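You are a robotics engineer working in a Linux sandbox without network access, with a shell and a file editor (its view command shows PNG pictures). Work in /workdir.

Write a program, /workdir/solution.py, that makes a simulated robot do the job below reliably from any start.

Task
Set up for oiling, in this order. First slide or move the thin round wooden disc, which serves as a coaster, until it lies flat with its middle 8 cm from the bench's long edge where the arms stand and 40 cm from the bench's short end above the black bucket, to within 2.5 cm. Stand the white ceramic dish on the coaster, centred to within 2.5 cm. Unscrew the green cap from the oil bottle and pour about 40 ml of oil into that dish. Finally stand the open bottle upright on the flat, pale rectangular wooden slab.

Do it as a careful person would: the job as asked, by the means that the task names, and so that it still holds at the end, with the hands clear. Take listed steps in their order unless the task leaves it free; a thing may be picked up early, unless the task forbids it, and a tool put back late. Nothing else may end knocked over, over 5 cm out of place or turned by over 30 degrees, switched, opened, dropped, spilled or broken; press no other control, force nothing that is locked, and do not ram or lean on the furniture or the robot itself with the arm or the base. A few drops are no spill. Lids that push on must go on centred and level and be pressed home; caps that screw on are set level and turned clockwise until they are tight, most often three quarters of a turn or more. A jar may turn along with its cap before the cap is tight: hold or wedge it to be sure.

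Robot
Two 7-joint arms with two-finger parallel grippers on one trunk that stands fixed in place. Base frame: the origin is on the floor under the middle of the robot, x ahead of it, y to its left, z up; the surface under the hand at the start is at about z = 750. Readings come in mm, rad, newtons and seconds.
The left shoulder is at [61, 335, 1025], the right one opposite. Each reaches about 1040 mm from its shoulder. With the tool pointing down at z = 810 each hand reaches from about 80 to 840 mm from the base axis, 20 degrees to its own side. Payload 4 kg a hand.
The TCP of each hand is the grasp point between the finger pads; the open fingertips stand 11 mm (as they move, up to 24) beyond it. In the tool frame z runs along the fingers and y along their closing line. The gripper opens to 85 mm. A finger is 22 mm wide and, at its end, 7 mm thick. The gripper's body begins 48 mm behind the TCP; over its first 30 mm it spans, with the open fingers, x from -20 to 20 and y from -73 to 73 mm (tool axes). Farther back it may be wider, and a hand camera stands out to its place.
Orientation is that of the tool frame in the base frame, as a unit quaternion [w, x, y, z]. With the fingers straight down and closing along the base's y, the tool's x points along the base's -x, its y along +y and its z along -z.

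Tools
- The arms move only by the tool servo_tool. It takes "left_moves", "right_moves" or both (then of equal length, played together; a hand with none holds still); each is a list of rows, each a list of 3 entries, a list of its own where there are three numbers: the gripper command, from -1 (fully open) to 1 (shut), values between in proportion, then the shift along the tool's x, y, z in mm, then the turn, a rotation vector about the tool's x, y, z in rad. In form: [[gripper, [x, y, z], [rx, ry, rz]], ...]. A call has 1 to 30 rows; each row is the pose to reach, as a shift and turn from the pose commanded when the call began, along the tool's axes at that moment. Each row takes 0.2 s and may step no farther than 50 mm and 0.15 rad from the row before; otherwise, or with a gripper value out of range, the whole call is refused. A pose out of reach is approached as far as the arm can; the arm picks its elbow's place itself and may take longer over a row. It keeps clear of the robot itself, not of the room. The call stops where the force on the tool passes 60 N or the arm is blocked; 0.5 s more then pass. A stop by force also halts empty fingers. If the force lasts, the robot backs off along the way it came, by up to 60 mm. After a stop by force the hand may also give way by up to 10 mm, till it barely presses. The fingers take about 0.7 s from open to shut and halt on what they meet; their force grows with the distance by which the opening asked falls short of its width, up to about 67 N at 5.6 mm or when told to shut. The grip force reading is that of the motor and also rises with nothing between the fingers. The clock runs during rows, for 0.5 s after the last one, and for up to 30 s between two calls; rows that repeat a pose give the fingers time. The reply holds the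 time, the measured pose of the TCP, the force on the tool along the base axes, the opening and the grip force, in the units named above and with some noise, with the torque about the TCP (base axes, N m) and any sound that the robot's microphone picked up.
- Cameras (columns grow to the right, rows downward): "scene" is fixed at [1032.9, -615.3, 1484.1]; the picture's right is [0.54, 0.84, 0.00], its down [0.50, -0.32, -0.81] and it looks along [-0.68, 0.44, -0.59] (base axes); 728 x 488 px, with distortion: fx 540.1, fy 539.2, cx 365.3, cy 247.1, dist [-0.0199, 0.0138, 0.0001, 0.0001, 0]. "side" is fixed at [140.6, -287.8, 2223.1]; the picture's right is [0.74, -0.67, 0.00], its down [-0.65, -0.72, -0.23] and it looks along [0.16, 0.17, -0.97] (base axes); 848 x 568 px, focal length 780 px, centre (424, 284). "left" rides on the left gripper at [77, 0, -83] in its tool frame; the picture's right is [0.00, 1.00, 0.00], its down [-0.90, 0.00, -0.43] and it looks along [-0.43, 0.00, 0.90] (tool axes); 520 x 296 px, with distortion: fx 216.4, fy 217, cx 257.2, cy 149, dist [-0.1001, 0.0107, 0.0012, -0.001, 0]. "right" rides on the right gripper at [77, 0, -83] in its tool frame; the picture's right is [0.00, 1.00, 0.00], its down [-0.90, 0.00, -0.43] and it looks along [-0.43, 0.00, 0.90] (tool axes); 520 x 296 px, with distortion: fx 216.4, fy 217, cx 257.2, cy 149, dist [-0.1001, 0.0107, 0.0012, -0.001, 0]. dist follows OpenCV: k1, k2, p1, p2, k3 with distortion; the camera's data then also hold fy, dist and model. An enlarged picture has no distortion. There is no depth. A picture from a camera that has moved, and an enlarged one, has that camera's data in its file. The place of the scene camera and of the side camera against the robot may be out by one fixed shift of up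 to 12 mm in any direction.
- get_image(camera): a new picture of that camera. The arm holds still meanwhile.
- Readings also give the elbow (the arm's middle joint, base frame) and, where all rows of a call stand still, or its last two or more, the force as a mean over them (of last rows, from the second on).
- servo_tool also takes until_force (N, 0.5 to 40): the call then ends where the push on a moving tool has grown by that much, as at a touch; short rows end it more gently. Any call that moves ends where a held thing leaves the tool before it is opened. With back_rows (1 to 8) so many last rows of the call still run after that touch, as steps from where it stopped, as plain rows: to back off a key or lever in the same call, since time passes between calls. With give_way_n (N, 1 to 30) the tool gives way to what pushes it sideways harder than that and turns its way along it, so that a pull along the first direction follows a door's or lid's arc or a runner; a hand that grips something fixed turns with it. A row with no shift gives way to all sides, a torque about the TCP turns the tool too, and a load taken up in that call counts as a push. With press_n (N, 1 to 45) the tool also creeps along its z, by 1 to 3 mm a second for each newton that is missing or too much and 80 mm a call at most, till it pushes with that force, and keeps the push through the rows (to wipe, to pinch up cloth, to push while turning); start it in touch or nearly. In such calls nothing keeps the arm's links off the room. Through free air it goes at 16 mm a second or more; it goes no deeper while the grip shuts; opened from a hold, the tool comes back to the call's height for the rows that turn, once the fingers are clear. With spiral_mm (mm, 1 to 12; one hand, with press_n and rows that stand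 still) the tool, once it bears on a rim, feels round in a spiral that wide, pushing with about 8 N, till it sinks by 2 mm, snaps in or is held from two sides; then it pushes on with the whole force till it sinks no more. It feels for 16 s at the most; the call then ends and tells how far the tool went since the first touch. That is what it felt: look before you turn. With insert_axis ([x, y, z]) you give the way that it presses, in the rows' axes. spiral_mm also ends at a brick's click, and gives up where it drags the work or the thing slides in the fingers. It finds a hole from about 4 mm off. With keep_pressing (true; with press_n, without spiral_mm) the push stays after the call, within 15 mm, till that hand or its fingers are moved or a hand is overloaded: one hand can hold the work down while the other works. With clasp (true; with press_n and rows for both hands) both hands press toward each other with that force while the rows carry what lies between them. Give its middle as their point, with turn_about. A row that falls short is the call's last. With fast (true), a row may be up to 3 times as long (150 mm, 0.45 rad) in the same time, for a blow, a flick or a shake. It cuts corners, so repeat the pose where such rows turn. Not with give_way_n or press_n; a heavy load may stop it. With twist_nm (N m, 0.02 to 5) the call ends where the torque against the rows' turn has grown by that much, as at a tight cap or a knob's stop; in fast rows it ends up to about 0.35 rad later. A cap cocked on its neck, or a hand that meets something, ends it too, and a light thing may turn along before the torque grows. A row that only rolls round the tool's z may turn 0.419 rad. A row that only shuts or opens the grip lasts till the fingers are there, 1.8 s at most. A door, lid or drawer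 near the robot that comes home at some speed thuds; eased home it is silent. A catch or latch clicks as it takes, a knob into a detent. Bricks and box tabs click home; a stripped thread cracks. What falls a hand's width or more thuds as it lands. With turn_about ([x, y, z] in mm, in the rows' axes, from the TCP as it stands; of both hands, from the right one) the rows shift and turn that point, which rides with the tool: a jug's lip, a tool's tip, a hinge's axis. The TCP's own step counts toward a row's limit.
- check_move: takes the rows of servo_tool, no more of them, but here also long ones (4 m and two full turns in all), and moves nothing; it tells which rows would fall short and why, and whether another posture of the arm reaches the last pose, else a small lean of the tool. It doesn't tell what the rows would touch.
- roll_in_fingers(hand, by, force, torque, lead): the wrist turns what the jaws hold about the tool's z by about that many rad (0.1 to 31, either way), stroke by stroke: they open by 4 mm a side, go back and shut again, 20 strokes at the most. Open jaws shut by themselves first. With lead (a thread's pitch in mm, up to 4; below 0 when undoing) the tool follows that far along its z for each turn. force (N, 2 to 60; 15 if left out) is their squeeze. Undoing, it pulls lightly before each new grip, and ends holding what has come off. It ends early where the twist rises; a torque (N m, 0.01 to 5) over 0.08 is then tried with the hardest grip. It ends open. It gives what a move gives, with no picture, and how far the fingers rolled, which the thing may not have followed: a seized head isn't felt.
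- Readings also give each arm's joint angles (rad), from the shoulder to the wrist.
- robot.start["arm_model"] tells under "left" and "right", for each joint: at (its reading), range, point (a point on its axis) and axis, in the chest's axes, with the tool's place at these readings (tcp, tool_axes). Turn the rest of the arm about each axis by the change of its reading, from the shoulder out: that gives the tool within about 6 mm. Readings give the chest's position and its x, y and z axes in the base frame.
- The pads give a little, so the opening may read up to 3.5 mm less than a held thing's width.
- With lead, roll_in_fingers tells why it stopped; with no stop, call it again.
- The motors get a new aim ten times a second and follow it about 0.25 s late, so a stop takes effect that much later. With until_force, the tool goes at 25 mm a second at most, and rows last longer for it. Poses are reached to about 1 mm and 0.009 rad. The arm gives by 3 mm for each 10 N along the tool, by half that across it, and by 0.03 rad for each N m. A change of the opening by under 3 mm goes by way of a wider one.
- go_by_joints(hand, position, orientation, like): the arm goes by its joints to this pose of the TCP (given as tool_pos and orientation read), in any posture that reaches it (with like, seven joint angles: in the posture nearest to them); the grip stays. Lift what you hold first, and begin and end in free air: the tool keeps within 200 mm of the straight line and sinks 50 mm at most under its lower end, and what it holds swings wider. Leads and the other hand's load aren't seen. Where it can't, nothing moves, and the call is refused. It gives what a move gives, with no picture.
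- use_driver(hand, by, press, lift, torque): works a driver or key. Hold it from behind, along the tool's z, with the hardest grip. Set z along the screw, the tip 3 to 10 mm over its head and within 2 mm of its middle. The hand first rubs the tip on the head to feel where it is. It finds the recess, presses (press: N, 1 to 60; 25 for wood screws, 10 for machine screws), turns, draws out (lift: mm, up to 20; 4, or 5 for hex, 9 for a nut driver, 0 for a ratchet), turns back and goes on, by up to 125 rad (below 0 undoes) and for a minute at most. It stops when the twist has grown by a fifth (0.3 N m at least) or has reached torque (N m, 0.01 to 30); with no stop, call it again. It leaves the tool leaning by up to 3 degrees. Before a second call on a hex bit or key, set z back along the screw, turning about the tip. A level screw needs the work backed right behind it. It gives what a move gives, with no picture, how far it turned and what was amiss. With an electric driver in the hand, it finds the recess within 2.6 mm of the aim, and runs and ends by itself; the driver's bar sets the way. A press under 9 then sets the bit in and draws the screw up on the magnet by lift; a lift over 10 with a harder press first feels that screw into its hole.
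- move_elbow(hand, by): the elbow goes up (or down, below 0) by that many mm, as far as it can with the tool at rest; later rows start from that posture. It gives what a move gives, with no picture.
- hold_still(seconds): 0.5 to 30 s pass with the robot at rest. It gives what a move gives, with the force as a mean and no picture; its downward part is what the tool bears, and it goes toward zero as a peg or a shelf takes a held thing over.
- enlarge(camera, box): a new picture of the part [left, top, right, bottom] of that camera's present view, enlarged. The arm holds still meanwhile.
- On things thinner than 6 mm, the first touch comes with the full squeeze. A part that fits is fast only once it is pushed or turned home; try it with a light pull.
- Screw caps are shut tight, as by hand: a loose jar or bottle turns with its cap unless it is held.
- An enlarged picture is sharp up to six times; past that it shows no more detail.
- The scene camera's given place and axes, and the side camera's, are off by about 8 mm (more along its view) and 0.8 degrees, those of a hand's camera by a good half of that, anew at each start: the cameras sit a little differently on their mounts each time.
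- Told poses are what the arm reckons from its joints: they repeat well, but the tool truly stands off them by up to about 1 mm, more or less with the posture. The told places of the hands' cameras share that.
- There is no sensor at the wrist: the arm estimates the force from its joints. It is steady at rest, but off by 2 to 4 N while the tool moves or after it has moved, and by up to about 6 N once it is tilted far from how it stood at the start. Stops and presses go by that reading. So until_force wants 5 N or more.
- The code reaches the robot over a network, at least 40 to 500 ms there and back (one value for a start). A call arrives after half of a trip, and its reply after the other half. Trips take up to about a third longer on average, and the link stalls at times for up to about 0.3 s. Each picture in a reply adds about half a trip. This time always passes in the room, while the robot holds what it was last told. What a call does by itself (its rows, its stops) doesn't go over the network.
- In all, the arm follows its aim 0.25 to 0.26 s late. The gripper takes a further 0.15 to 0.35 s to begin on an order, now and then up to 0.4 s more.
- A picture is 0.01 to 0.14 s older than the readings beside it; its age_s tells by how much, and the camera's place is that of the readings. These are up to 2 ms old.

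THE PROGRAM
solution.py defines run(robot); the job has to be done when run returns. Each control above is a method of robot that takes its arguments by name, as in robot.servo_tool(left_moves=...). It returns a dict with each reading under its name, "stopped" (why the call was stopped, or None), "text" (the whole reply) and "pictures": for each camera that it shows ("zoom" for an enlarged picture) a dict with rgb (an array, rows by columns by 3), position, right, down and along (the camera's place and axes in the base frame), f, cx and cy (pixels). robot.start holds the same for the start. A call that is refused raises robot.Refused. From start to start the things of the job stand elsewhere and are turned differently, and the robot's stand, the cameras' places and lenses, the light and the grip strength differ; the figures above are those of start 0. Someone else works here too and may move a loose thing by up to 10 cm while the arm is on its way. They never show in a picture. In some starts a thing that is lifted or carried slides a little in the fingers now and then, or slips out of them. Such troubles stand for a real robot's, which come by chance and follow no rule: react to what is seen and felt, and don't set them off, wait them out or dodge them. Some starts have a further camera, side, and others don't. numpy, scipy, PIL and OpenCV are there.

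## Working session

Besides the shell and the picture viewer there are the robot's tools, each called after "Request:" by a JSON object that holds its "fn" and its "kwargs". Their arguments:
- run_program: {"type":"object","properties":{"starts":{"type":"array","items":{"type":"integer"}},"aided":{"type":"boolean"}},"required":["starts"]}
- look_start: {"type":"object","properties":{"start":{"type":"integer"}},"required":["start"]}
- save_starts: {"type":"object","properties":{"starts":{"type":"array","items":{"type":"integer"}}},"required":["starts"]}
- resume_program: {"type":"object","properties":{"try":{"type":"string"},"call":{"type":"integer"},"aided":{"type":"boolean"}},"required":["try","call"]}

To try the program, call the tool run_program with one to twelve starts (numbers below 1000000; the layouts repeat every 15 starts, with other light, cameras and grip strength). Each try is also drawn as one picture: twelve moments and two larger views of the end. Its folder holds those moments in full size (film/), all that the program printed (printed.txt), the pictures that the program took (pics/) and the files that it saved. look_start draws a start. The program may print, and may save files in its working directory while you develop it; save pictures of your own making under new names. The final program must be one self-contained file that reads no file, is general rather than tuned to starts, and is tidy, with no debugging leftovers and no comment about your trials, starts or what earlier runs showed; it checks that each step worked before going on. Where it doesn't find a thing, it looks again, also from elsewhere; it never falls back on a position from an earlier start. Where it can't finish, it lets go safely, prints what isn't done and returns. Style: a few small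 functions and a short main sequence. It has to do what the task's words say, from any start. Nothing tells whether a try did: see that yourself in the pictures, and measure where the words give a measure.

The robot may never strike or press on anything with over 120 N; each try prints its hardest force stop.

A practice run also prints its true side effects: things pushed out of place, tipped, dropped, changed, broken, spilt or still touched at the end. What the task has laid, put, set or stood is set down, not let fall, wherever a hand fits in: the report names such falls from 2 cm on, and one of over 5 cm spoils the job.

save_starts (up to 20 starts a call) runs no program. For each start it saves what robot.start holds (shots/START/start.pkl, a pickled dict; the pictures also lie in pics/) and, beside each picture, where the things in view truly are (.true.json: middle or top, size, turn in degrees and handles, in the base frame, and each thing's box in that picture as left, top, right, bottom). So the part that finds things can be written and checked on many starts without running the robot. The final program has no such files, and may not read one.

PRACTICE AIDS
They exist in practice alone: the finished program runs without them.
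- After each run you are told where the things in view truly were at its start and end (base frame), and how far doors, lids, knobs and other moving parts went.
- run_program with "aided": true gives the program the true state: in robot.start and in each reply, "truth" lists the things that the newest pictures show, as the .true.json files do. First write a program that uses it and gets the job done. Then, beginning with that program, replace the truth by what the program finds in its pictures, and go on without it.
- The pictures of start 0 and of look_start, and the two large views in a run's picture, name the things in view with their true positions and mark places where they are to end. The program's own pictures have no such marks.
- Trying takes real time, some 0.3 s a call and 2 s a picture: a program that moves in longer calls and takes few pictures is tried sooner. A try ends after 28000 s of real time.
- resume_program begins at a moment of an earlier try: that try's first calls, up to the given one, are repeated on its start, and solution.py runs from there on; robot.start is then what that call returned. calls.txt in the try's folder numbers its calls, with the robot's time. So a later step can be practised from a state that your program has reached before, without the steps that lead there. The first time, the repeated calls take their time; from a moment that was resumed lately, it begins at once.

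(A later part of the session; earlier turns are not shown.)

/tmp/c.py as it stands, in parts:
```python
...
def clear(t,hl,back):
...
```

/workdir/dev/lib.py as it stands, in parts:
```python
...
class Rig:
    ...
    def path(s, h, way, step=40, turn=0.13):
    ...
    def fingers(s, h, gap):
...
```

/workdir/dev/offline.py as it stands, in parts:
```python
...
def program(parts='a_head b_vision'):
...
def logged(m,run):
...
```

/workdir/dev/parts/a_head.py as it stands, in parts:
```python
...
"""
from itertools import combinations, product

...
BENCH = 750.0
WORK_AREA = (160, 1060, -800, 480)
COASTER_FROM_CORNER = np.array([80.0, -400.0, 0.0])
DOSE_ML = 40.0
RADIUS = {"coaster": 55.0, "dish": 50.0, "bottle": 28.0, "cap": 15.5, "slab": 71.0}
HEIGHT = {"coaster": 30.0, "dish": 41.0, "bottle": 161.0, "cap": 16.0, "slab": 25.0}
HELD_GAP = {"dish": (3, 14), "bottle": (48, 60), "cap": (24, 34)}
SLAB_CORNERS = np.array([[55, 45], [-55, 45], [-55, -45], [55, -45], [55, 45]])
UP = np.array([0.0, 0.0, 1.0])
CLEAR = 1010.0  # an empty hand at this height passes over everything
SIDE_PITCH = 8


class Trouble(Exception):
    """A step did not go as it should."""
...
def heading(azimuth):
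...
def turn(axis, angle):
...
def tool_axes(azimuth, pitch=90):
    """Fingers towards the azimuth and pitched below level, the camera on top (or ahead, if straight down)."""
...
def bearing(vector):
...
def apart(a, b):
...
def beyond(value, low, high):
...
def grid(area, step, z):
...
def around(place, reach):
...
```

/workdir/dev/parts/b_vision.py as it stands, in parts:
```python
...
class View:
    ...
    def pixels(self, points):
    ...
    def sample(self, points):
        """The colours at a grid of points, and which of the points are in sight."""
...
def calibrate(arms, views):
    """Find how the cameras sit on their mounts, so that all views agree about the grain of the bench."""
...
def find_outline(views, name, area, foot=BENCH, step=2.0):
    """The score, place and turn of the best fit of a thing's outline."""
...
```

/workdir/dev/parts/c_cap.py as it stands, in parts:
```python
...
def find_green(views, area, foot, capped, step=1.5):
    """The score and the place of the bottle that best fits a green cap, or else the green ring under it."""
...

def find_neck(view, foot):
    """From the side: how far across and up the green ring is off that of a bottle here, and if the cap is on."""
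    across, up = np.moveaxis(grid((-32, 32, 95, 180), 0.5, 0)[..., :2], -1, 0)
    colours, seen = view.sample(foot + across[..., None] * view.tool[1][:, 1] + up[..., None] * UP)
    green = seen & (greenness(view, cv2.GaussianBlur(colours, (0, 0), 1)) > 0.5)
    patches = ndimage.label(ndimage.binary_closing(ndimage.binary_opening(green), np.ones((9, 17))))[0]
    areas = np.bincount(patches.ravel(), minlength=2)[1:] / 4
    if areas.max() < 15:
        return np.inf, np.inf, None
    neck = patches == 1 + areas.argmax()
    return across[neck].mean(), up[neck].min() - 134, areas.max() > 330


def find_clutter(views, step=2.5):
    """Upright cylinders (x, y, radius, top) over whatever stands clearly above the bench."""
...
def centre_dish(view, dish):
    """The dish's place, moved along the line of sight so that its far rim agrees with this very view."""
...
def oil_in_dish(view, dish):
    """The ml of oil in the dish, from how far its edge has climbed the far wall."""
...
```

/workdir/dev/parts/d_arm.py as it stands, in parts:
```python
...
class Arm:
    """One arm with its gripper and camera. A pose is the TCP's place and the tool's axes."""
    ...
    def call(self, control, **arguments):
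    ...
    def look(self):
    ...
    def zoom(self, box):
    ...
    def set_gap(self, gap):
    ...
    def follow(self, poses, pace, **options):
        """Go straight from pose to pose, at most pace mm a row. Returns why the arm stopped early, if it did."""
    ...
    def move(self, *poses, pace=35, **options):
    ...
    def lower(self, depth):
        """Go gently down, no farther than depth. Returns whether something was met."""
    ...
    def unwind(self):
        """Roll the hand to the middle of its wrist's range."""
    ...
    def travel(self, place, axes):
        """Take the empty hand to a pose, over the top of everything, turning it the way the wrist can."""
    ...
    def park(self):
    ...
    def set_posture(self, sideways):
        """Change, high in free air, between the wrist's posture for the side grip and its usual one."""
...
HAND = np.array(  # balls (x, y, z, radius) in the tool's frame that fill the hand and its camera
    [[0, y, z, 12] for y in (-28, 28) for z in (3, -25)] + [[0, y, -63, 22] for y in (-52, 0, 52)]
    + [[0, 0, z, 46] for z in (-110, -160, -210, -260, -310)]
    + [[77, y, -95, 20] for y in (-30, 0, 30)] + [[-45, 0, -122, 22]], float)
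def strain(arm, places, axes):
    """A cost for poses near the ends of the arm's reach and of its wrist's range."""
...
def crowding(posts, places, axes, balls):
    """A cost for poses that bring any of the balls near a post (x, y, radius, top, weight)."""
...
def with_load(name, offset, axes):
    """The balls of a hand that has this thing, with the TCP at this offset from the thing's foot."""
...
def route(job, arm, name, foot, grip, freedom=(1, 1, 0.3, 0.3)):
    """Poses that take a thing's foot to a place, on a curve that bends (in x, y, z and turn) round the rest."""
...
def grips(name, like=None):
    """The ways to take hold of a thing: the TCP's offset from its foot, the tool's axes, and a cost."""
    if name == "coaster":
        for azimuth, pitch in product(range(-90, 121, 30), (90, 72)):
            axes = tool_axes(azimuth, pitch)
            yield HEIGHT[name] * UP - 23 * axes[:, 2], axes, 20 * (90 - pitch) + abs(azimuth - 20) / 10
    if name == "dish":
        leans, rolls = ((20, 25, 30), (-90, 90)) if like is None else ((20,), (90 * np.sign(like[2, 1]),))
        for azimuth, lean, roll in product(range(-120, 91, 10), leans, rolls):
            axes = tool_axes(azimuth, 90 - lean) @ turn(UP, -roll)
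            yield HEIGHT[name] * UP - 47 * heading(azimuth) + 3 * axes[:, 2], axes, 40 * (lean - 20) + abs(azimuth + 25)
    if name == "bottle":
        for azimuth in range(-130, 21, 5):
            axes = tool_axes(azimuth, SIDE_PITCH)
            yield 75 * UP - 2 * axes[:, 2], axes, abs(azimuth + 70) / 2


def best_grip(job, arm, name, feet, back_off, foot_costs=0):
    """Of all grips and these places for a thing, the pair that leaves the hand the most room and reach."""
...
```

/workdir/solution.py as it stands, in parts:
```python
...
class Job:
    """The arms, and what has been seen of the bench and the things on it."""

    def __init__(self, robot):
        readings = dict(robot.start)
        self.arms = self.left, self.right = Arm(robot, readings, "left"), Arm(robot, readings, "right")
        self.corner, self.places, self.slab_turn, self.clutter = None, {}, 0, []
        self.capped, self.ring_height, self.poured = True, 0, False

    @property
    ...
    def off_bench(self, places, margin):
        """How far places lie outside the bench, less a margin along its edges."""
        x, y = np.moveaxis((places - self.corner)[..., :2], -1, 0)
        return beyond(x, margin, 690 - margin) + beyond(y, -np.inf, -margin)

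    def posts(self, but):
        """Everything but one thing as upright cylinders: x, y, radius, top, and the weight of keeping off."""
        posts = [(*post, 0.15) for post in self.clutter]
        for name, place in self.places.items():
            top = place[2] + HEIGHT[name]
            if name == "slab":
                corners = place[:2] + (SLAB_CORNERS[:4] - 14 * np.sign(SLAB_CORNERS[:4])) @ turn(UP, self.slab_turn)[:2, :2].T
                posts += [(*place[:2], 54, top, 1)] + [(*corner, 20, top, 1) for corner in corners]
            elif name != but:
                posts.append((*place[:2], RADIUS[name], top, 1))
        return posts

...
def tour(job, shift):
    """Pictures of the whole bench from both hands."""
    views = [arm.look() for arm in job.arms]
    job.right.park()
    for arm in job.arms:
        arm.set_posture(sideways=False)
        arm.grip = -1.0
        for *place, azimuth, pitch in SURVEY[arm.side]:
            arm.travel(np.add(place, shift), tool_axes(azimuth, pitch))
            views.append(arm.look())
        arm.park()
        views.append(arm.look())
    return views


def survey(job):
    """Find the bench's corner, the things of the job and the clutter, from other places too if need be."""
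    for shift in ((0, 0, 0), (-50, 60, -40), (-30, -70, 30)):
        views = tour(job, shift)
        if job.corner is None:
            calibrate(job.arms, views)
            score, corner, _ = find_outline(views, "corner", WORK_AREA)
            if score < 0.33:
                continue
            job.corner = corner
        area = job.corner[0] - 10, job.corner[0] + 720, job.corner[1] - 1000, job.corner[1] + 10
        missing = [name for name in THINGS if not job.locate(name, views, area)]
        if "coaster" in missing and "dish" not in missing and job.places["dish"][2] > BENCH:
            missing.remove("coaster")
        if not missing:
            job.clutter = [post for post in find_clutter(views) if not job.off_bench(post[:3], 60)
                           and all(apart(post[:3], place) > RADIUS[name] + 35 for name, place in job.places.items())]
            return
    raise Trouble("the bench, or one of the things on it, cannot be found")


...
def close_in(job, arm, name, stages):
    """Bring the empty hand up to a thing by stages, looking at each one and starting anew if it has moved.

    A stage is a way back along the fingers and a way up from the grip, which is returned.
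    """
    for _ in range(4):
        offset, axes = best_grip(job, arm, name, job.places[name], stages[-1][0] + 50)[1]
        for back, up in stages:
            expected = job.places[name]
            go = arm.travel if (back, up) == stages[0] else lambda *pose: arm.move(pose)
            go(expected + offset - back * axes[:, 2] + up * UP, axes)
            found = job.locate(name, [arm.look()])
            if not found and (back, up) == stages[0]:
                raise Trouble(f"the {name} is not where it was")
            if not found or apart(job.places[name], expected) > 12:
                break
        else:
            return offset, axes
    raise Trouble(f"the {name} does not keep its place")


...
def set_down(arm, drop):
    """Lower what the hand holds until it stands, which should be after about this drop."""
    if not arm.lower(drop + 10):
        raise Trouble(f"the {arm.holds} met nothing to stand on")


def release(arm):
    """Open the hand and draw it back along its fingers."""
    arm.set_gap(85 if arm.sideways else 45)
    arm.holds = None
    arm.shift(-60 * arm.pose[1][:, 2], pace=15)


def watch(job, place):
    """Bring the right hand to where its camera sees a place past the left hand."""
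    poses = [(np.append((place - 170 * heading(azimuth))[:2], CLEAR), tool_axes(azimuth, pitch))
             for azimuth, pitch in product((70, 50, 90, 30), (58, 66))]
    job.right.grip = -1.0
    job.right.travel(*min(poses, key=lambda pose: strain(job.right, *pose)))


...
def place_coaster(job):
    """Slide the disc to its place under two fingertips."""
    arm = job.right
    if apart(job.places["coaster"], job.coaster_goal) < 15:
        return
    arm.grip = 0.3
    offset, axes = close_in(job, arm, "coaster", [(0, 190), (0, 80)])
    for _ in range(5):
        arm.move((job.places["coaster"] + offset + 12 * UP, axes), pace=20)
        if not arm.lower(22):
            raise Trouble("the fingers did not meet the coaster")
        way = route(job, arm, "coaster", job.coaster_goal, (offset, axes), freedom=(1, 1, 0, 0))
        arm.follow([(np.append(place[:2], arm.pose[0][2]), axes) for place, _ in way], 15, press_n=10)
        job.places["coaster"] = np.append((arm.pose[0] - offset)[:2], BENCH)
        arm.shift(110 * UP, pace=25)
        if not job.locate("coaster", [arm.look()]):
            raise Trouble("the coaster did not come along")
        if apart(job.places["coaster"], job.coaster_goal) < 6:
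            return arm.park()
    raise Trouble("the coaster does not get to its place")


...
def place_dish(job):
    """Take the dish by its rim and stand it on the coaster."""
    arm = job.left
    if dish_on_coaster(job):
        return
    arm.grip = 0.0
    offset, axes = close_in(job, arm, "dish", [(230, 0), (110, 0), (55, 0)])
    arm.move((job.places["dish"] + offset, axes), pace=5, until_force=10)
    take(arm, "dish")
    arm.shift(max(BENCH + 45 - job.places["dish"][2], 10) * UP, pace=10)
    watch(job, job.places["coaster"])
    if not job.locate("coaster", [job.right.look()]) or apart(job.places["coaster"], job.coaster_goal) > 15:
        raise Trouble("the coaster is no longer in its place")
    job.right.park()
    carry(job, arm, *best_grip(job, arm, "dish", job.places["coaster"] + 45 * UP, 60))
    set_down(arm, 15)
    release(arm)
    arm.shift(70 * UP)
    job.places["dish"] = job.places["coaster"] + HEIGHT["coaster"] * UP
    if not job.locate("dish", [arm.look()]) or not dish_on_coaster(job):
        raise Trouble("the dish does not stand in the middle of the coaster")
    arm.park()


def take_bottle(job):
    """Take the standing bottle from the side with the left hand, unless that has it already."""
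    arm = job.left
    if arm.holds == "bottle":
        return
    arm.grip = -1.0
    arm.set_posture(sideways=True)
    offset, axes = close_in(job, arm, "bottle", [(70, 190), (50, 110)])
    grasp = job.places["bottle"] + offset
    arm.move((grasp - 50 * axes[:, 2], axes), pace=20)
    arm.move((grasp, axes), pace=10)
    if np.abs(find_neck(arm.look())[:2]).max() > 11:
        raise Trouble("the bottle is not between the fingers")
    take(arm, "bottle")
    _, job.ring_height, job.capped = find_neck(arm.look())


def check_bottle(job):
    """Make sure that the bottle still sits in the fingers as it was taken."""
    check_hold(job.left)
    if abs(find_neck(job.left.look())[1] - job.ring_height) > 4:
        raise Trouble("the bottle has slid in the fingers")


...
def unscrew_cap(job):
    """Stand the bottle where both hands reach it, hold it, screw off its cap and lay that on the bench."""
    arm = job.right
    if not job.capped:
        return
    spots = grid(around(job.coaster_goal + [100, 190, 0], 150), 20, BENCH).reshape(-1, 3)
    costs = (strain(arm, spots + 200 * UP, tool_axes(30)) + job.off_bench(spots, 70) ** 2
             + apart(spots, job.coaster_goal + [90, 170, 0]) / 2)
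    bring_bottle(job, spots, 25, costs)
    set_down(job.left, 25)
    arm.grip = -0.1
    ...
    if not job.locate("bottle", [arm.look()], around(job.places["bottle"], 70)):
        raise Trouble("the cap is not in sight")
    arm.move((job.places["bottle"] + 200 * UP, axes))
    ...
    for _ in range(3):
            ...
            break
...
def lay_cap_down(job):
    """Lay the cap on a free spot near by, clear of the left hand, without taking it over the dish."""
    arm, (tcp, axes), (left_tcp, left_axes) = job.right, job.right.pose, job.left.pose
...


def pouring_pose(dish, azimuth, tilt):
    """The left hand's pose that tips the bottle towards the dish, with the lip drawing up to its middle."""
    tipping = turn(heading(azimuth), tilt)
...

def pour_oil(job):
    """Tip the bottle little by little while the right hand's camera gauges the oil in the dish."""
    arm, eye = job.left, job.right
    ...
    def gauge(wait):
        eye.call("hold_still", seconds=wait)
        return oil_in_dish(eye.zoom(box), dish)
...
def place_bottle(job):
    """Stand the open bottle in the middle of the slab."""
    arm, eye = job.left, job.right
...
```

```bash
cd /workdir && ls runs && cat runs/013_start1/log.txt | cut -c1-200 | head -150; ls runs/013_start1
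```

```text
002_start0
003_start10
004_start0
005_start0
006_start0
007_start0
008_start0
009_start0
009_start10
009_start4
010_start1
010_start11
010_start12
010_start13
010_start14
010_start2
010_start3
010_start5
010_start6
010_start7
010_start8
010_start9
011_start0
012_start1
013_start1
013_start10
013_start11
013_start13
   # 21 find_outline corner 0.53 [362.8 376.2 750. ] 0
   # 21 find_outline coaster 0.57 [ 645.  -180.9  750. ] 0
     locate coaster found [-0.  -0.9]
   # 21 find_outline dish 0.64 [753.7 149.5 750. ] 0
   # 21 find_outline dish 0.61 [ 831.  -601.5  780. ] 0
     locate dish found [-1.3 -2.5]
   # 21 find_outline slab 0.60 [563.1 -36.3 750. ] 93
     locate slab found [-0.9 -1.3]
   # 21 find_green 0.76 [606.2 108.4 900. ]
     locate bottle found [-0.8 -1.6]
== slide the coaster to its place # 21 t 38.8
   # 21 best_grip coaster [ 645.  -180.9  750. ] az 30 z -1.00 cam 30
   # 23 find_outline coaster 0.70 [ 645.7 -181.4  750. ] 0
     locate coaster found [ 0.7 -1.4]
   # 25 find_outline coaster 0.67 [ 645.3 -181.3  750. ] 0
     locate coaster found [ 0.3 -1.3]
   # 27 right servo_tool STOP stopped in row 8 (right hand): the force on the tool changed by as much as was asked; the commanded pose now lies on the row's line, as far along as the tool go [ 645.1 -
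   # 27 route [ 592 -186  802] [ 501 -178  802] [ 446 -133  802] [426 -75 802] [427 -36 803] [434 -23 803] [440 -23 803]
      truth thin plinth [645.0, -180.0, 765.0] -> [430.0, -78.0, 765.0] tilt 0
      truth thin plinth [430.0, -78.0, 765.0] -> [441.0, -20.0, 765.0] tilt 0
   # 31 find_outline coaster 0.70 [441.1 -22.2 750. ] 0
     locate coaster found [ 0.1 -2.2]
== stand the dish on the coaster # 32 t 71.4
   # 32 best_grip dish [753.7 149.5 750. ] az -40 z -0.94 cam 50
   # 34 find_outline dish 0.70 [753.8 149.8 750. ] 0
   # 34 find_outline dish 0.39 [747.8 169.9 780. ] 0
     locate dish found [-1.2 -2.2]
   # 36 find_outline dish 0.71 [753.7 151.4 750. ] 0
   # 36 find_outline dish 0.21 [879.5 187.  780. ] 0
     locate dish found [-1.3 -0.6]
   # 38 find_outline dish 0.76 [754.3 151.4 750. ] 0
   # 38 find_outline dish 0.21 [868.2 212.3 780. ] 0
     locate dish found [-0.7 -0.6]
      truth oil dish [755.0, 152.0, 771.0] -> [754.0, 151.0, 816.0] tilt 1
   # 43 find_outline coaster 0.61 [441.9 -22.5 750. ] 0
     locate coaster found [ 0.9 -2.5]
   # 44 best_grip dish [441.9 -22.5 795. ] az -80 z -0.94 cam 10
   # 44 route [694 208 833] [610 259 833] [520 232 833] [465 144 834] [455  60 835] [448  24 834]
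      truth oil dish [754.0, 151.0, 816.0] -> [475.0, 68.0, 818.0] tilt 0
      truth oil dish [475.0, 68.0, 818.0] -> [443.0, -22.0, 817.0] tilt 1
      truth oil dish [443.0, -22.0, 817.0] -> [443.0, -22.0, 801.0] tilt 1
   # 47 left servo_tool STOP stopped in row 8 (left hand): the force on the tool changed by as much as was asked; the commanded pose now lies on the row's line, as far along as the tool got [434.   23
   # 51 find_outline dish 0.44 [439.5 -32.6 750. ] 0
   # 51 find_outline dish 0.56 [443.6 -23.7 780. ] 0
     locate dish found [ 0.6 -0.7]
== unscrew the cap # 52 t 109.6
   # 54 best_grip bottle [606.2 108.4 750. ] az -70 z -0.14 cam -70
   # 56 find_green 0.75 [606.4 106.3 900. ]
     locate bottle found [-0.6 -3.7]
   # 58 find_green 0.80 [606.4 106.6 900. ]
     locate bottle found [-0.6 -3.4]
   # 61 find_neck -1.2 -2.0 True
   # 63 find_neck 1.8 -2.0 True
      truth oil bottle [605.0, 109.0, 829.0] -> [605.0, 109.0, 853.0] tilt 0
   # 65 find_neck 1.6 -2.0 True
   # 65 best_grip bottle [512.8 116.2 750. ] az -70 z -0.14 cam -70
   # 65 route [590 111 850] [574 112 850] [559 114 850] [543 115 850] [528 117 850] [512 118 850]
      truth oil bottle [605.0, 109.0, 853.0] -> [512.0, 119.0, 853.0] tilt 0
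   # 67 find_neck 1.8 -1.5 True
      truth oil bottle [512.0, 119.0, 853.0] -> [512.0, 118.0, 829.0] tilt 0
   # 68 left servo_tool STOP stopped in row 10 (left hand): the force on the tool changed by as much as was asked; the commanded pose now lies on the row's line, as far along as the tool go [512.1 117
   # 70 find_green 0.72 [511.3 114.3 900. ]
     locate bottle found [-0.7 -3.7]
   # 73 right roll_in_fingers STOP it has come off its thread and is still held [511.5 116.6 929.3] gap 28.7
   # 75 find_neck 4.8 -2.0 False
   # 79 right servo_tool STOP stopped in row 8 (right hand): the force on the tool changed by as much as was asked; the commanded pose now lies on the row's line, as far along as the tool go [663.4 -3
== pour the oil # 82 t 194.1
   # 84 find_outline dish 0.51 [439.7 -14.2 750. ] 0
   # 84 find_outline dish 0.67 [442.6 -25.5 780. ] 0
     locate dish found [-0.4 -2.5]
   # 86 oil_in_dish 0.0 t 198.7 tilt 0.1 0.990
      truth oil bottle [512.0, 118.0, 829.0] -> [512.0, 118.0, 859.0] tilt 0
   # 88 find_neck 3.1 -2.0 False
   # 88 route [518 102 857] [532  71 861] [545  41 865] [559  10 868] [572 -20 872]
      truth oil bottle [511.0, 118.0, 859.0] -> [580.0, -35.0, 877.0] tilt 0
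   # 90 find_neck 5.2 -2.0 False
      truth oil bottle [580.0, -35.0, 877.0] -> [522.0, -29.0, 876.0] tilt 50
   # 93 oil_in_dish 0.0 t 208.9 tilt 50.2 0.643
   # 96 oil_in_dish 0.0 t 210.9 tilt 52.8 0.609
   # 99 oil_in_dish 0.0 t 212.8 tilt 54.7 0.584
   # 102 oil_in_dish 0.0 t 214.9 tilt 57.2 0.549
   # 105 oil_in_dish 0.0 t 216.9 tilt 58.6 0.529
   # 108 oil_in_dish 0.0 t 218.8 tilt 61.1 0.494
   # 111 oil_in_dish 0.0 t 220.8 tilt 63.4 0.461
   # 114 oil_in_dish 0.0 t 222.8 tilt 64.9 0.439
   # 117 oil_in_dish 0.0 t 224.8 tilt 67.6 0.399
   # 120 oil_in_dish 0.0 t 226.7 tilt 69.5 0.371
   # 123 oil_in_dish 0.0 t 228.8 tilt 71.7 0.337
   # 126 oil_in_dish 0.0 t 230.7 tilt 73.7 0.309
   # 129 oil_in_dish 0.0 t 232.7 tilt 76.3 0.271
   # 132 oil_in_dish 0.0 t 234.7 tilt 78.5 0.241
   # 135 oil_in_dish 0.0 t 236.6 tilt 80.9 0.209
   # 138 oil_in_dish 0.0 t 238.6 tilt 84.5 0.169
   # 141 oil_in_dish 0.0 t 240.6 tilt 90.0 0.136
   # 144 oil_in_dish 0.0 t 242.6 tilt 90.0 0.101
   # 147 oil_in_dish 3.4 t 244.5 tilt 90.0 0.075
   # 149 oil_in_dish 5.4 t 245.7 tilt 90.0 0.075
   # 152 oil_in_dish 8.5 t 247.7 tilt 90.0 0.063
   # 154 oil_in_dish 9.8 t 248.9 tilt 90.0 0.063
   # 157 oil_in_dish 14.9 t 250.9 tilt 90.0 0.052
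   # 159 oil_in_dish 16.8 t 252.1 tilt 90.0 0.052
   # 162 oil_in_dish 18.3 t 254.1 tilt 90.0 0.051
   # 165 oil_in_dish 22.7 t 256.1 tilt 90.0 0.037
   # 167 oil_in_dish 24.8 t 257.3 tilt 90.0 0.037
   # 170 oil_in_dish 27.3 t 259.2 tilt 90.0 0.037
   # 173 oil_in_dish 28.7 t 261.2 tilt 90.0 0.027
   # 176 oil_in_dish 32.7 t 263.2 tilt 90.0 0.018
   # 178 oil_in_dish 33.3 t 264.4 tilt 90.0 0.018
   # 181 oil_in_dish 38.4 t 266.4 tilt 90.0 0.018
   # 184 oil_in_dish 32.7 t 271.2 tilt 87.9 0.145
   # 187 oil_in_dish 32.7 t 273.7 tilt 90.0 0.020
   # 190 oil_in_dish 46.0 t 275.6 tilt 90.0 0.007
   # 193 oil_in_dish 36.5 t 280.5 tilt 87.4 0.146
   # 196 oil_in_dish 47.3 t 282.9 tilt 90.0 0.004
   # 199 oil_in_dish 39.0 t 287.8 tilt 88.1 0.143
      truth oil bottle [533.0, -31.0, 874.0] -> [555.0, -33.0, 877.0] tilt 25
      truth oil bottle [555.0, -33.0, 877.0] -> [579.0, -35.0, 877.0] tilt 0
== stand the bottle on the slab # 201 t 295.5
   # 203 find_outline slab 0.35 [620.5  56.2 750. ] 72
     locate slab found [56.5 91.2]
   # 205 find_neck 4.6 -2.0 False
   # 205 best_grip bottle [620.5  56.2 775. ] az -70 z -0.14 cam -70
   # 205 route [585 -22 873] [590  -8 872] [596   5 870] [602  18 869] [608  31 868] [614  45 867] [620  58 865]
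      truth oil bottle [579.0, -35.0, 877.0] -> [620.0, 59.0, 868.0] tilt 0
   # 207 find_neck 3.2 -1.5 False
   # 208 find_outline slab 0.68 [563.9 -41.  750. ] 93
     locate slab found [-0.1 -6. ]
   # 210 find_outline slab 0.67 [564.7 -41.  750. ] 93
     locate slab found [ 0.7 -6. ]
   # 212 find_neck 2.7 -1.5 False
   # 212 best_grip bottle [564.7 -41.  775. ] az -75 z -0.14 cam -75
   # 212 route [611  44 865] [604  30 865] [596  16 865] [588   3 865] [580 -11 865] [572 -25 865] [564 -39 865]
      truth oil bottle [619.0, 58.0, 868.0] -> [564.0, -39.0, 869.0] tilt 0
   # 214 find_neck 5.7 -1.5 False
   # 215 find_outline slab 0.39 [564.2 -43.1 750. ] 93
     locate slab found [ 0.2 -8.1]
      truth oil bottle [564.0, -39.0, 869.0] -> [564.0, -39.0, 854.0] tilt 0
   # 216 left servo_tool STOP stopped in row 8 (left hand): the force on the tool changed by as much as was asked; the commanded pose now lies on the row's line, as far along as the tool got [564.1 -3
   # 220 find_green 0.27 [591.6  26.6 914. ]
     locate bottle found [27.6 65.6]
EXC Trouble('the bottle does not stand in the middle of the slab')
Traceback (most recent call last):
  File "solution.py", line 973, in run
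    try: _run(robot)
         ~~~~^^^^^^^
  File "solution.py", line 917, in run
    step(job)
    ~~~~^^^^^
  File "solution.py", line 963, in g
    print('==', k, '#', _LOG.get('n'), 't', job.left.readings['t']); _LOG.setdefault('states', {})[_LOG.get('n')] = _state(job); return f(job)
calls.txt
film
film.png
log.pkl
log.txt
pics
printed.txt
solution.py
```

```bash
cd /workdir && cat runs/013_start11/log.txt | cut -c1-220 | head -60; cat runs/013_start1/calls.txt | cut -c1-160 | sed -n '1,60p'
```

```text
   # 21 find_outline corner 0.49 [360.9 377.3 750. ] 0
   # 21 find_outline coaster 0.62 [ 469.6 -213.6  750. ] 0
     locate coaster found [-0.4 -0.6]
   # 21 find_outline dish 0.58 [938.4 252.  750. ] 0
   # 21 find_outline dish 0.57 [ 827.2 -600.9  780. ] 0
     locate dish found [-2.6 -1. ]
   # 21 find_outline slab 0.58 [753.3 141.5 750. ] 135
     locate slab found [-1.7 -1.5]
   # 21 find_green 0.63 [433.  318.5 900. ]
     locate bottle found [-1.   2.5]
== slide the coaster to its place # 21 t 42.9
   # 21 best_grip coaster [ 469.6 -213.6  750. ] az 30 z -1.00 cam 30
   # 23 find_outline coaster 0.70 [ 470.  -213.4  750. ] 0
     locate coaster found [-0.  -0.4]
   # 25 find_outline coaster 0.68 [ 470.  -213.5  750. ] 0
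     locate coaster found [ 0.  -0.5]
      truth thin plinth [470.0, -213.0, 765.0] -> [448.0, -160.0, 765.0] tilt 0
      truth thin plinth [448.0, -160.0, 765.0] -> [434.0, -128.0, 765.0] tilt 0
EXC Trouble('the fingers did not meet the coaster')
Traceback (most recent call last):
  File "solution.py", line 973, in run
    try: _run(robot)
         ~~~~^^^^^^^
  File "solution.py", line 917, in run
    step(job)
    ~~~~^^^^^
  File "solution.py", line 963, in g
    print('==', k, '#', _LOG.get('n'), 't', job.left.readings['t']); _LOG.setdefault('states', {})[_LOG.get('n')] = _state(job); return f(job)
                                                                                                                                        ~^^^^^
  File "solution.py", line 698, in place_coaster
    raise Trouble("the fingers did not meet the coaster")
<run_path>.Trouble: the fingers did not meet the coaster

end t 64.0 calls 27
1 0.1 s get_image
2 0.2 s get_image
3 5.2 s servo_tool
4 7.6 s servo_tool
5 12.6 s servo_tool
6 15.8 s servo_tool
7 15.9 s get_image
8 20.4 s servo_tool
9 20.4 s get_image
10 23.3 s servo_tool
11 23.3 s get_image
12 25.6 s servo_tool
13 25.6 s get_image
14 29.9 s servo_tool
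15 30.0 s get_image
16 34.4 s servo_tool
17 34.4 s get_image
18 37.1 s servo_tool
19 37.2 s get_image
20 38.8 s servo_tool
21 38.9 s get_image
22 53.2 s servo_tool
23 53.2 s get_image
24 54.7 s servo_tool
25 54.7 s get_image
26 56.2 s servo_tool
27 58.3 s servo_tool
28 63.6 s servo_tool
29 66.0 s servo_tool
30 67.6 s servo_tool
31 67.6 s get_image
32 71.4 s servo_tool
33 75.1 s servo_tool
34 75.2 s get_image
35 76.6 s servo_tool
36 76.7 s get_image
37 77.9 s servo_tool
38 78.0 s get_image
39 81.1 s servo_tool
40 82.7 s servo_tool
41 84.2 s servo_tool
42 88.6 s servo_tool
43 88.7 s get_image
44 92.2 s servo_tool
45 97.6 s servo_tool
46 99.8 s servo_tool
47 102.0 s servo_tool
48 103.3 s servo_tool
49 104.9 s servo_tool
50 106.1 s servo_tool
51 106.2 s get_image
52 109.6 s servo_tool
53 111.4 s servo_tool
54 121.3 s go_by_joints
55 123.4 s servo_tool
56 123.5 s get_image
57 124.8 s servo_tool
58 124.8 s get_image
59 126.7 s servo_tool
60 128.2 s servo_tool
```

```bash
cd /workdir && python - <<'EOF'
import re
p='dev/parts/c_cap.py'; s=open(p).read()
old=s[s.index('def find_neck'):s.index('    green = seen & (greenness')]
new='''def find_neck(view, back=0):
    """Seen from the side grip, or this far back from it: the green ring's offset across and up, and if it is capped."""
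    tcp, axes = view.tool
    upright = axes @ tool_axes(0, SIDE_PITCH)[2]
    across, up = np.moveaxis(grid((-32, 32, 95, 180), 0.5, 0)[..., :2], -1, 0)
    foot = tcp + (back + 2) * axes[:, 2] - GRIP_HEIGHT * upright
    colours, seen = view.sample(foot + across[..., None] * axes[:, 1] + up[..., None] * upright)
'''
s=s.replace(old,new); open(p,'w').write(s)
p='dev/parts/a_head.py'; s=open(p).read()
s=s.replace('''SIDE_PITCH = 8
''','''SIDE_PITCH, GRIP_HEIGHT = 8, 75  # the bottle is taken from the side, with the fingers sloping down
''').replace('from itertools import','from contextlib import suppress\nfrom itertools import')
s=s.replace('''HELD_GAP =''','''BASES = {"dish": ("coaster", 70), "bottle": ("slab", 50)}  # what a thing may stand on, and how far off its middle
HELD_GAP =''')
open(p,'w').write(s)
p='dev/parts/d_arm.py'; s=open(p).read()
s=s.replace("yield 75 * UP - 2 * axes[:, 2]","yield GRIP_HEIGHT * UP - 2 * axes[:, 2]")
open(p,'w').write(s)
EOF
cat > dev/parts/e_job.py <<'EOF'

# ---------------------------------------------------------------- what is known

SURVEY = {  # x, y, z, azimuth, pitch
    "left": [(470, 0, 1130, -90, 90), (700, 130, 1130, 0, 65), (420, 200, 1150, 0, 72)],
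    "right": [(480, -150, 1130, 90, 90), (660, -250, 1130, 0, 65), (420, -330, 1150, 0, 72)],
}


class Job:
    """The arms, and what has been seen of the bench and the things on it."""

    def __init__(self, robot):
        readings = dict(robot.start)
        self.arms = self.left, self.right = Arm(robot, readings, "left"), Arm(robot, readings, "right")
        self.corner, self.places, self.slab_turn, self.clutter = None, {}, 0, []
        self.capped, self.ring_height, self.oil = True, 0, 0.0

    @property
    def coaster_goal(self):
        return self.corner + COASTER_FROM_CORNER

    def off_bench(self, places, margin):
        """How far places lie outside the bench, less a margin along its edges."""
        x, y = np.moveaxis((places - self.corner)[..., :2], -1, 0)
        return beyond(x, margin, 690 - margin) + beyond(y, -np.inf, -margin)

    def posts(self, but):
        """Everything but one thing as upright cylinders: x, y, radius, top, and the weight of keeping off."""
        posts = [(*post, 0.15) for post in self.clutter]
        for name, place in self.places.items():
            top = place[2] + HEIGHT[name]
            if name == "slab":
                corners = (SLAB_CORNERS[:4] - 14 * np.sign(SLAB_CORNERS[:4])) @ turn(UP, self.slab_turn)[:2, :2].T
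                posts += [(*place[:2], 54, top, 1)] + [(*corner, 20, top, 1) for corner in place[:2] + corners]
            elif name != but:
                posts.append((*place[:2], RADIUS[name], top, 1))
        return posts

    def fit(self, name, views, area, foot):
        """The best fit of a thing standing at this height: its score (1 is just enough), place and turn."""
        if name == "bottle":
            score, place = find_green(views, area, foot, self.capped)
            return score / (0.4 if self.capped else 0.2), place, 0
        score, place, angle = find_outline(views, name, area, foot)
        return score / 0.33, place, angle

    def note(self, name, place, angle):
        self.places[name] = place
        if name == "slab":
            self.slab_turn = angle

    def search(self, name, views):
        """Look for a thing all over the bench, and on its base if it has one. Tells whether it was found."""
        area = self.corner[0] - 10, self.corner[0] + 720, self.corner[1] - 1000, self.corner[1] + 10
        fits = [self.fit(name, views, area, BENCH)]
        base, reach = BASES.get(name, (None, 0))
        if base in self.places:
            fits.append(self.fit(name, views, around(self.places[base], 150), BENCH + HEIGHT[base]))
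            fits = [fit for fit in fits if (apart(fit[1], self.places[base]) < reach) == (fit[1][2] > BENCH)]
        score, place, angle = max(fits, key=lambda fit: fit[0], default=(0, None, 0))
        if score > 1:
            self.note(name, place, angle)
        return score > 1

    def check(self, name, view):
        """Look for a thing round its last place. Tells how far it is from there: infinitely far, if not seen."""
        last = self.places[name]
        for reach, enough in ((190, 1.35), (90, 0.8)):
            score, place, angle = self.fit(name, [view], around(last, reach), last[2])
            if score > enough and (enough > 1 or apart(place, last) < 12):
                self.note(name, place, angle)
                return apart(place, last)
        return np.inf

    def stands(self, name):
        """Whether a thing stands in the middle of its base."""
        return self.places[name][2] > BENCH and apart(self.places[name], self.places[BASES[name][0]]) < 15


def tour(job, shift):
    """Pictures of the whole bench from both hands."""
    for arm in job.arms:
        arm.set_posture(sideways=False)
    views = [arm.look() for arm in job.arms]
    job.right.park()
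    for arm in job.arms:
        arm.grip = -1.0
        for *place, azimuth, pitch in SURVEY[arm.side]:
            arm.travel(np.add(place, shift), tool_axes(azimuth, pitch))
            views.append(arm.look())
        arm.park()
        views.append(arm.look())
    return views


def survey(job):
    """Find the bench's corner, the things of the job and the clutter, from other places too if need be."""
    for shift in ((0, 0, 0), (-50, 60, -40), (-30, -70, 30)):
        views, missing = tour(job, shift), ["bench's corner"]
        if job.corner is None:
            calibrate(job.arms, views)
            score, corner, _ = find_outline(views, "corner", WORK_AREA)
            if score < 0.33:
                continue
            job.corner = corner
        missing = [name for name in ("coaster", "dish", "slab", "bottle") if not job.search(name, views)]
        covered = [base for name, (base, _) in BASES.items() if name not in missing and job.places[name][2] > BENCH]
        if set(missing) <= set(covered):
            job.clutter = [post for post in find_clutter(views) if not job.off_bench(post[:3], 60)
                           and all(apart(post[:3], place) > RADIUS[name] + 35 for name, place in job.places.items())]
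            return
    raise Trouble(f"the {missing[0]} cannot be found")


# ---------------------------------------------------------------- handling

def close_in(job, arm, name, stages):
    """Bring the empty hand up to a thing by stages, looking at each one and starting anew if it has moved.

    A stage is a way back along the fingers and a way up from the grip, which is returned.
    """
    for _ in range(4):
        offset, axes = best_grip(job, arm, name, job.places[name], 110)[1]
        for index, (back, up) in enumerate(stages):
            pose = job.places[name] + offset - back * axes[:, 2] + up * UP, axes
            if index == 0:
                arm.travel(*pose)
            elif back + up > 0:
                arm.move(pose)
            else:
                arm.follow([pose], 5, until_force=10)
            moved = job.check(name, arm.look())
            if index == 0 and moved == np.inf:
                raise Trouble(f"the {name} is not where it was")
            if moved > 10:
                break
        else:
            return offset, axes
    raise Trouble(f"the {name} does not keep its place")


def take(arm, name):
    arm.set_gap(0)
    arm.holds = name
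    check_hold(arm)


def check_hold(arm):
    if beyond(arm.gap, *HELD_GAP[arm.holds]):
        name, arm.holds = arm.holds, None
        raise Trouble(f"the {arm.side} hand does not have the {name}")


def carry(job, arm, foot, grip):
    arm.move(*route(job, arm, arm.holds, foot, grip), pace=25)
    check_hold(arm)


def set_down(arm, drop):
    """Lower what the hand holds until it stands, which should be after about this drop."""
    if not arm.lower(drop + 10):
        raise Trouble(f"the {arm.holds} met nothing to stand on")


def release(arm):
    """Open the hand and draw it back along its fingers."""
    arm.set_gap(85 if arm.sideways else 45)
    arm.holds = None
    arm.shift(-60 * arm.pose[1][:, 2], pace=15)


def put_aside(job, arm):
    """Stand the dish or the bottle that the hand holds on the nearest free spot of the bench."""
    name, tcp = arm.holds, arm.pose[0]
    spots = grid(around(tcp, 200), 20, BENCH).reshape(-1, 3)
    spot, grip = best_grip(job, arm, name, spots, 60, apart(spots, tcp) + job.off_bench(spots, 80) ** 2)
    height = max(tcp[2] - grip[0][2] - BENCH, 45)
    arm.shift((BENCH + height + grip[0][2] - tcp[2]) * UP, pace=10)
    carry(job, arm, spot + height * UP, grip)
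    set_down(arm, height)
    release(arm)
    job.places[name] = spot


def let_go(job):
    """Put down safely whatever the hands have, and take them clear."""
    for arm in (job.right, job.left):
        if arm.holds:
            with suppress(Trouble):
                lay_cap_down(job) if arm.holds == "cap" else put_aside(job, arm)
        if arm.holds:
            arm.lower(arm.pose[0][2] - BENCH - 25)
        with suppress(Trouble):
            release(arm)
        with suppress(Trouble):
            arm.park()


def watch(job, place):
    """Bring the right hand to where its camera sees a place past the left hand."""
    poses = [(np.append((place - 170 * heading(azimuth))[:2], CLEAR), tool_axes(azimuth, pitch))
             for azimuth, pitch in product((70, 50, 90, 30), (58, 66))]
    job.right.grip = -1.0
    job.right.travel(*min(poses, key=lambda pose: strain(job.right, *pose)))


def take_dish(job):
    """Take the dish by its rim with the left hand and lift it just higher than the coaster."""
    arm = job.left
    arm.grip = 0.0
    close_in(job, arm, "dish", [(230, 0), (110, 0), (55, 0), (0, 0)])
    take(arm, "dish")
    arm.shift((BENCH + 45 - job.places["dish"][2]) * UP, pace=10)
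    check_hold(arm)


def take_bottle(job):
    """Take the standing bottle from the side with the left hand, unless that has it already."""
    arm = job.left
    if arm.holds == "bottle":
        return
    arm.grip = -1.0
    arm.set_posture(sideways=True)
    offset, axes = close_in(job, arm, "bottle", [(70, 190), (50, 110)])
    for back in (50, 20, 0):
        arm.move((job.places["bottle"] + offset - back * axes[:, 2], axes), pace=15)
        if np.abs(find_neck(arm.look(), back)[:2]).max() > 11:
            raise Trouble("the bottle is not in front of the fingers")
    take(arm, "bottle")
    _, job.ring_height, capped = find_neck(arm.look())
    if abs(job.ring_height) > 8:
        raise Trouble("the bottle does not sit well in the fingers")
    job.capped = capped


def check_bottle(job):
    """Make sure that the bottle still sits in the fingers as it was taken."""
    check_hold(job.left)
    if abs(find_neck(job.left.look())[1] - job.ring_height) > 4:
        raise Trouble("the bottle has slid in the fingers")


def bring_bottle(job, foot, grip):
    """Lift the bottle in the hand a little and carry it, low over the bench, until its foot is at this place."""
    arm = job.left
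    arm.shift(max(BENCH + 32 + GRIP_HEIGHT - arm.pose[0][2], 0) * UP, pace=10)
    check_bottle(job)
    carry(job, arm, foot, grip)
    check_bottle(job)


# ---------------------------------------------------------------- the steps

def place_coaster(job):
    """Slide the disc to its place under two fingertips."""
    arm = job.right
    if job.places["dish"][2] > BENCH:
        take_dish(job)
        put_aside(job, job.left)
        job.left.park()
    arm.grip = 0.3
    for _ in range(5):
        offset, axes = close_in(job, arm, "coaster", [(0, 170), (0, 70), (0, 12)])
        if not arm.lower(22) or job.check("coaster", arm.look()) > 10:
            continue
        way = route(job, arm, "coaster", job.coaster_goal, (offset, axes), freedom=(1, 1, 0, 0))
        arm.follow([(np.append(place[:2], arm.pose[0][2]), axes) for place, _ in way], 15, press_n=10)
        job.places["coaster"] = np.append((arm.pose[0] - offset)[:2], BENCH)
        arm.shift(110 * UP, pace=25)
        if job.check("coaster", arm.look()) == np.inf:
            raise Trouble("the coaster did not come along")
        if apart(job.places["coaster"], job.coaster_goal) < 7:
            return arm.park()
    raise Trouble("the coaster does not get to its place")


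def place_dish(job):
    """Stand the dish in the middle of the coaster."""
    arm = job.left
    if job.places["dish"][2] == BENCH:
        watch(job, job.places["coaster"])
        if job.check("coaster", job.right.look()) > 10:
            raise Trouble("the coaster is no longer in its place")
        job.right.park()
    take_dish(job)
    carry(job, arm, *best_grip(job, arm, "dish", job.places["coaster"] + 45 * UP, 60))
    set_down(arm, 15)
    release(arm)
    arm.shift(70 * UP)
    job.places["dish"] = job.places["coaster"] + HEIGHT["coaster"] * UP
    if job.check("dish", arm.look()) > 12:
        raise Trouble("the dish does not stand in the middle of the coaster")
    arm.park()


def unscrew_cap(job):
    """Stand the bottle where both hands reach it, hold it, screw off its cap and lay that on the bench."""
    arm = job.right
    take_bottle(job)
    spots = grid(around(job.coaster_goal + [100, 190, 0], 150), 20, BENCH).reshape(-1, 3)
    costs = (strain(arm, spots + 200 * UP, tool_axes(30)) + job.off_bench(spots, 70) ** 2
             + apart(spots, job.coaster_goal + [90, 170, 0]) / 2)
    spot, grip = best_grip(job, job.left, "bottle", spots, 60, costs)
    bring_bottle(job, spot + 25 * UP, grip)
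    set_down(job.left, 25)
    job.places["bottle"] = spot
    arm.grip, axes = -0.1, tool_axes(bearing(spot - arm.shoulder))
    arm.travel(spot + 235 * UP, axes)
    if job.check("bottle", arm.look()) > 20:
        raise Trouble("the cap is not in sight")
    arm.move((job.places["bottle"] + 200 * UP, axes))
    arm.move((job.places["bottle"] + 170 * UP, axes), pace=5, until_force=10)
    for _ in range(3):
        reply = arm.call("roll_in_fingers", hand="right", by=-12, force=30, torque=2, lead=-3)
        if "come off" in (reply["stopped"] or ""):
            arm.grip, arm.holds = 1.0, "cap"
            break
    arm.shift(25 * UP, pace=8)
    job.capped = find_neck(job.left.look())[2] is not False
    arm.unwind()
    if job.capped or not arm.holds:
        raise Trouble("the cap has not come off")
    lay_cap_down(job)
    arm.park()


def lay_cap_down(job):
    """Lay the cap on a free spot near by, clear of the left hand, without taking it over the dish."""
    arm, tcp, (left_tcp, left_axes) = job.right, job.right.pose[0], job.left.pose
    posts = job.posts("cap") + [(*(left_tcp + left_axes @ ball[:3])[:2], ball[3] + 15, CLEAR, 1) for ball in HAND]
    spots = grid(around(tcp, 330), 20, BENCH + 25).reshape(-1, 3)
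    ways = tcp + np.linspace(0, 1, 15)[:, None, None] * (spots - tcp)
    spot_costs = (job.off_bench(spots, 70) ** 2 + apart(spots, tcp)
                  + beyond(apart(ways, job.places["dish"]).min(0), 90, np.inf) ** 2)
    choices = []
    for axes in map(tool_axes, range(-30, 121, 30)):
        costs = crowding(posts, spots, axes, with_load("cap", 25 * UP, axes)) + strain(arm, spots, axes) + spot_costs
        choices.append((costs.min(), spots[costs.argmin()], axes))
    _, spot, axes = min(choices, key=lambda choice: choice[0])
    check_hold(arm)
    arm.move((np.append(spot[:2], tcp[2]), axes), (spot + 15 * UP, axes), pace=25)
    set_down(arm, 15)
    release(arm)
    job.places["cap"] = spot - 25 * UP


def pouring_pose(dish, tilt, azimuth=-95):
    """The left hand's pose that tips the bottle towards the dish, with the lip drawing up to its middle."""
    tipping = turn(heading(azimuth), tilt)
    lip = dish + np.interp(tilt, (0, 50), (125, 10)) * heading(azimuth + 90)
    tcp = lip - tipping @ (83 * UP + 2 * heading(azimuth) + 12 * heading(azimuth - 90))
    return np.append(tcp[:2], dish[2] + 94), tipping @ tool_axes(azimuth, SIDE_PITCH)


def pour_oil(job):
    """Tip the bottle little by little while the right hand's camera gauges the oil in the dish."""
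    arm, eye = job.left, job.right
    take_bottle(job)
    eye.grip = -1.0
    eye.travel(job.places["dish"] + [-20, -170, 150], tool_axes(0))
    view = eye.look()
    if job.check("dish", view) > 12:
        raise Trouble("the dish is no longer in its place")
    u, v = view.pixels(job.places["dish"] + 30 * UP)
    box = [float(edge) for edge in (u - 80, v - 60, min(u + 80, view.rgb.shape[1]), v + 60)]
    dish = centre_dish(eye.zoom(box), job.places["dish"])

    def gauge(wait):
        eye.call("hold_still", seconds=wait)
        return oil_in_dish(eye.zoom(box), dish)

    def tip(*tilts):
        arm.move(*[pouring_pose(dish, tilt) for tilt in tilts], pace=15)

    tcp, axes = pouring_pose(dish, 0)
    offset = GRIP_HEIGHT * UP - 2 * axes[:, 2]
    bring_bottle(job, tcp - offset, (offset, axes))
    try:
        tilt, ml = 60, job.oil
        tip(*range(10, tilt + 1, 10))
        while ml < DOSE_ML and tilt < 110:
            before, ml = ml, gauge(0.5)
            if ml - before < 2.5 and ml < DOSE_ML:
                tilt += 3 if ml < job.oil + 0.7 else 0.5
                tip(tilt)
                check_bottle(job)
    finally:
        tip(*range(60, -1, -10))
        job.oil = gauge(1)
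    eye.park()
    if job.oil < DOSE_ML - 10:
        raise Trouble("too little oil has come")


def place_bottle(job):
    """Stand the open bottle in the middle of the slab."""
    arm, eye = job.left, job.right
    take_bottle(job)
    for _ in range(4):
        watch(job, job.places["slab"])
        job.check("slab", eye.look())
        foot, grip = best_grip(job, arm, "bottle", job.places["slab"] + HEIGHT["slab"] * UP, 60)
        bring_bottle(job, foot + 15 * UP, grip)
        touched = arm.lower(23)
        if job.check("slab", eye.look()) < 12 and touched:
            break
    else:
        raise Trouble("the slab is not under the bottle")
    release(arm)
    job.places["bottle"] = foot
    if np.abs(find_neck(arm.look(), 60)[:2]).max() > 12:
        raise Trouble("the bottle does not stand where it was put")
    for arm in job.arms:
        arm.park()


STEPS = [  # what is to be done, how, and how it shows that it is done
    ("slide the coaster to its place", place_coaster, lambda job: apart(job.places["coaster"], job.coaster_goal) < 15),
    ("stand the dish on the coaster", place_dish, lambda job: job.stands("dish")),
    ("unscrew the cap", unscrew_cap, lambda job: not job.capped),
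    ("pour the oil", pour_oil, lambda job: job.oil >= DOSE_ML - 10),
    ("stand the bottle on the slab", place_bottle, lambda job: job.stands("bottle")),
]


def run(robot):
    job, to_do = Job(robot), list(STEPS)
    for _ in range(8):
        try:
            survey(job)
            to_do = [(task, step, done) for task, step, done in STEPS if not done(job)]
            if not to_do:
                return
            for _, step, done in STEPS:
                if not done(job):
                    step(job)
        except (Trouble, robot.Refused) as trouble:
            print(f"Trouble: {trouble}")
            let_go(job)
    print("Not done: " + ", ".join(task for task, _, _ in to_do))
EOF
python - <<'EOF'
import sys; sys.path.insert(0,'/workdir/dev')
import offline, numpy as np
m=offline.program('a_head b_vision c_cap d_arm e_job')
for run in ('013_start1','013_start10','013_start13'):
    V,L=offline.logged(m,run)
    print(run,[(n,np.round(m.find_neck(v)[:2],1).tolist(),m.find_neck(v)[2]) for n,v in V.items() if v.arm.side=='left' and v.holds=='bottle'])
EOF
```

```text
013_start1 [(63, [1.6, -2.5], np.True_), (65, [1.6, -2.5], np.True_), (67, [1.7, -2.0], np.True_), (75, [5.0, -2.5], np.False_), (88, [3.0, -2.5], np.False_), (90, [5.1, -2.5], np.False_), (205, [4.8, -2.5], np.False_), (207, [3.2, -2.5], np.False_), (212, [2.6, -2.5], np.False_), (214, [5.5, -2.5], np.False_)]
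013_start10 [(65, [0.8, -2.0], np.True_), (67, [1.0, -2.5], np.True_), (69, [0.5, -2.0], np.True_), (77, [3.2, -2.0], np.False_), (91, [2.3, -2.0], np.False_), (93, [1.0, -2.5], np.False_), (214, [0.8, -2.0], np.False_), (216, [2.5, -2.0], np.False_)]
013_start13 [(63, [1.9, -3.5], np.True_), (65, [2.0, -4.0], np.True_), (67, [1.6, -3.0], np.True_), (75, [3.2, -3.0], np.False_), (89, [1.7, -3.5], np.False_), (91, [3.1, -2.5], np.False_), (231, [2.2, -3.0], np.False_), (233, [2.2, -3.0], np.False_)]
```

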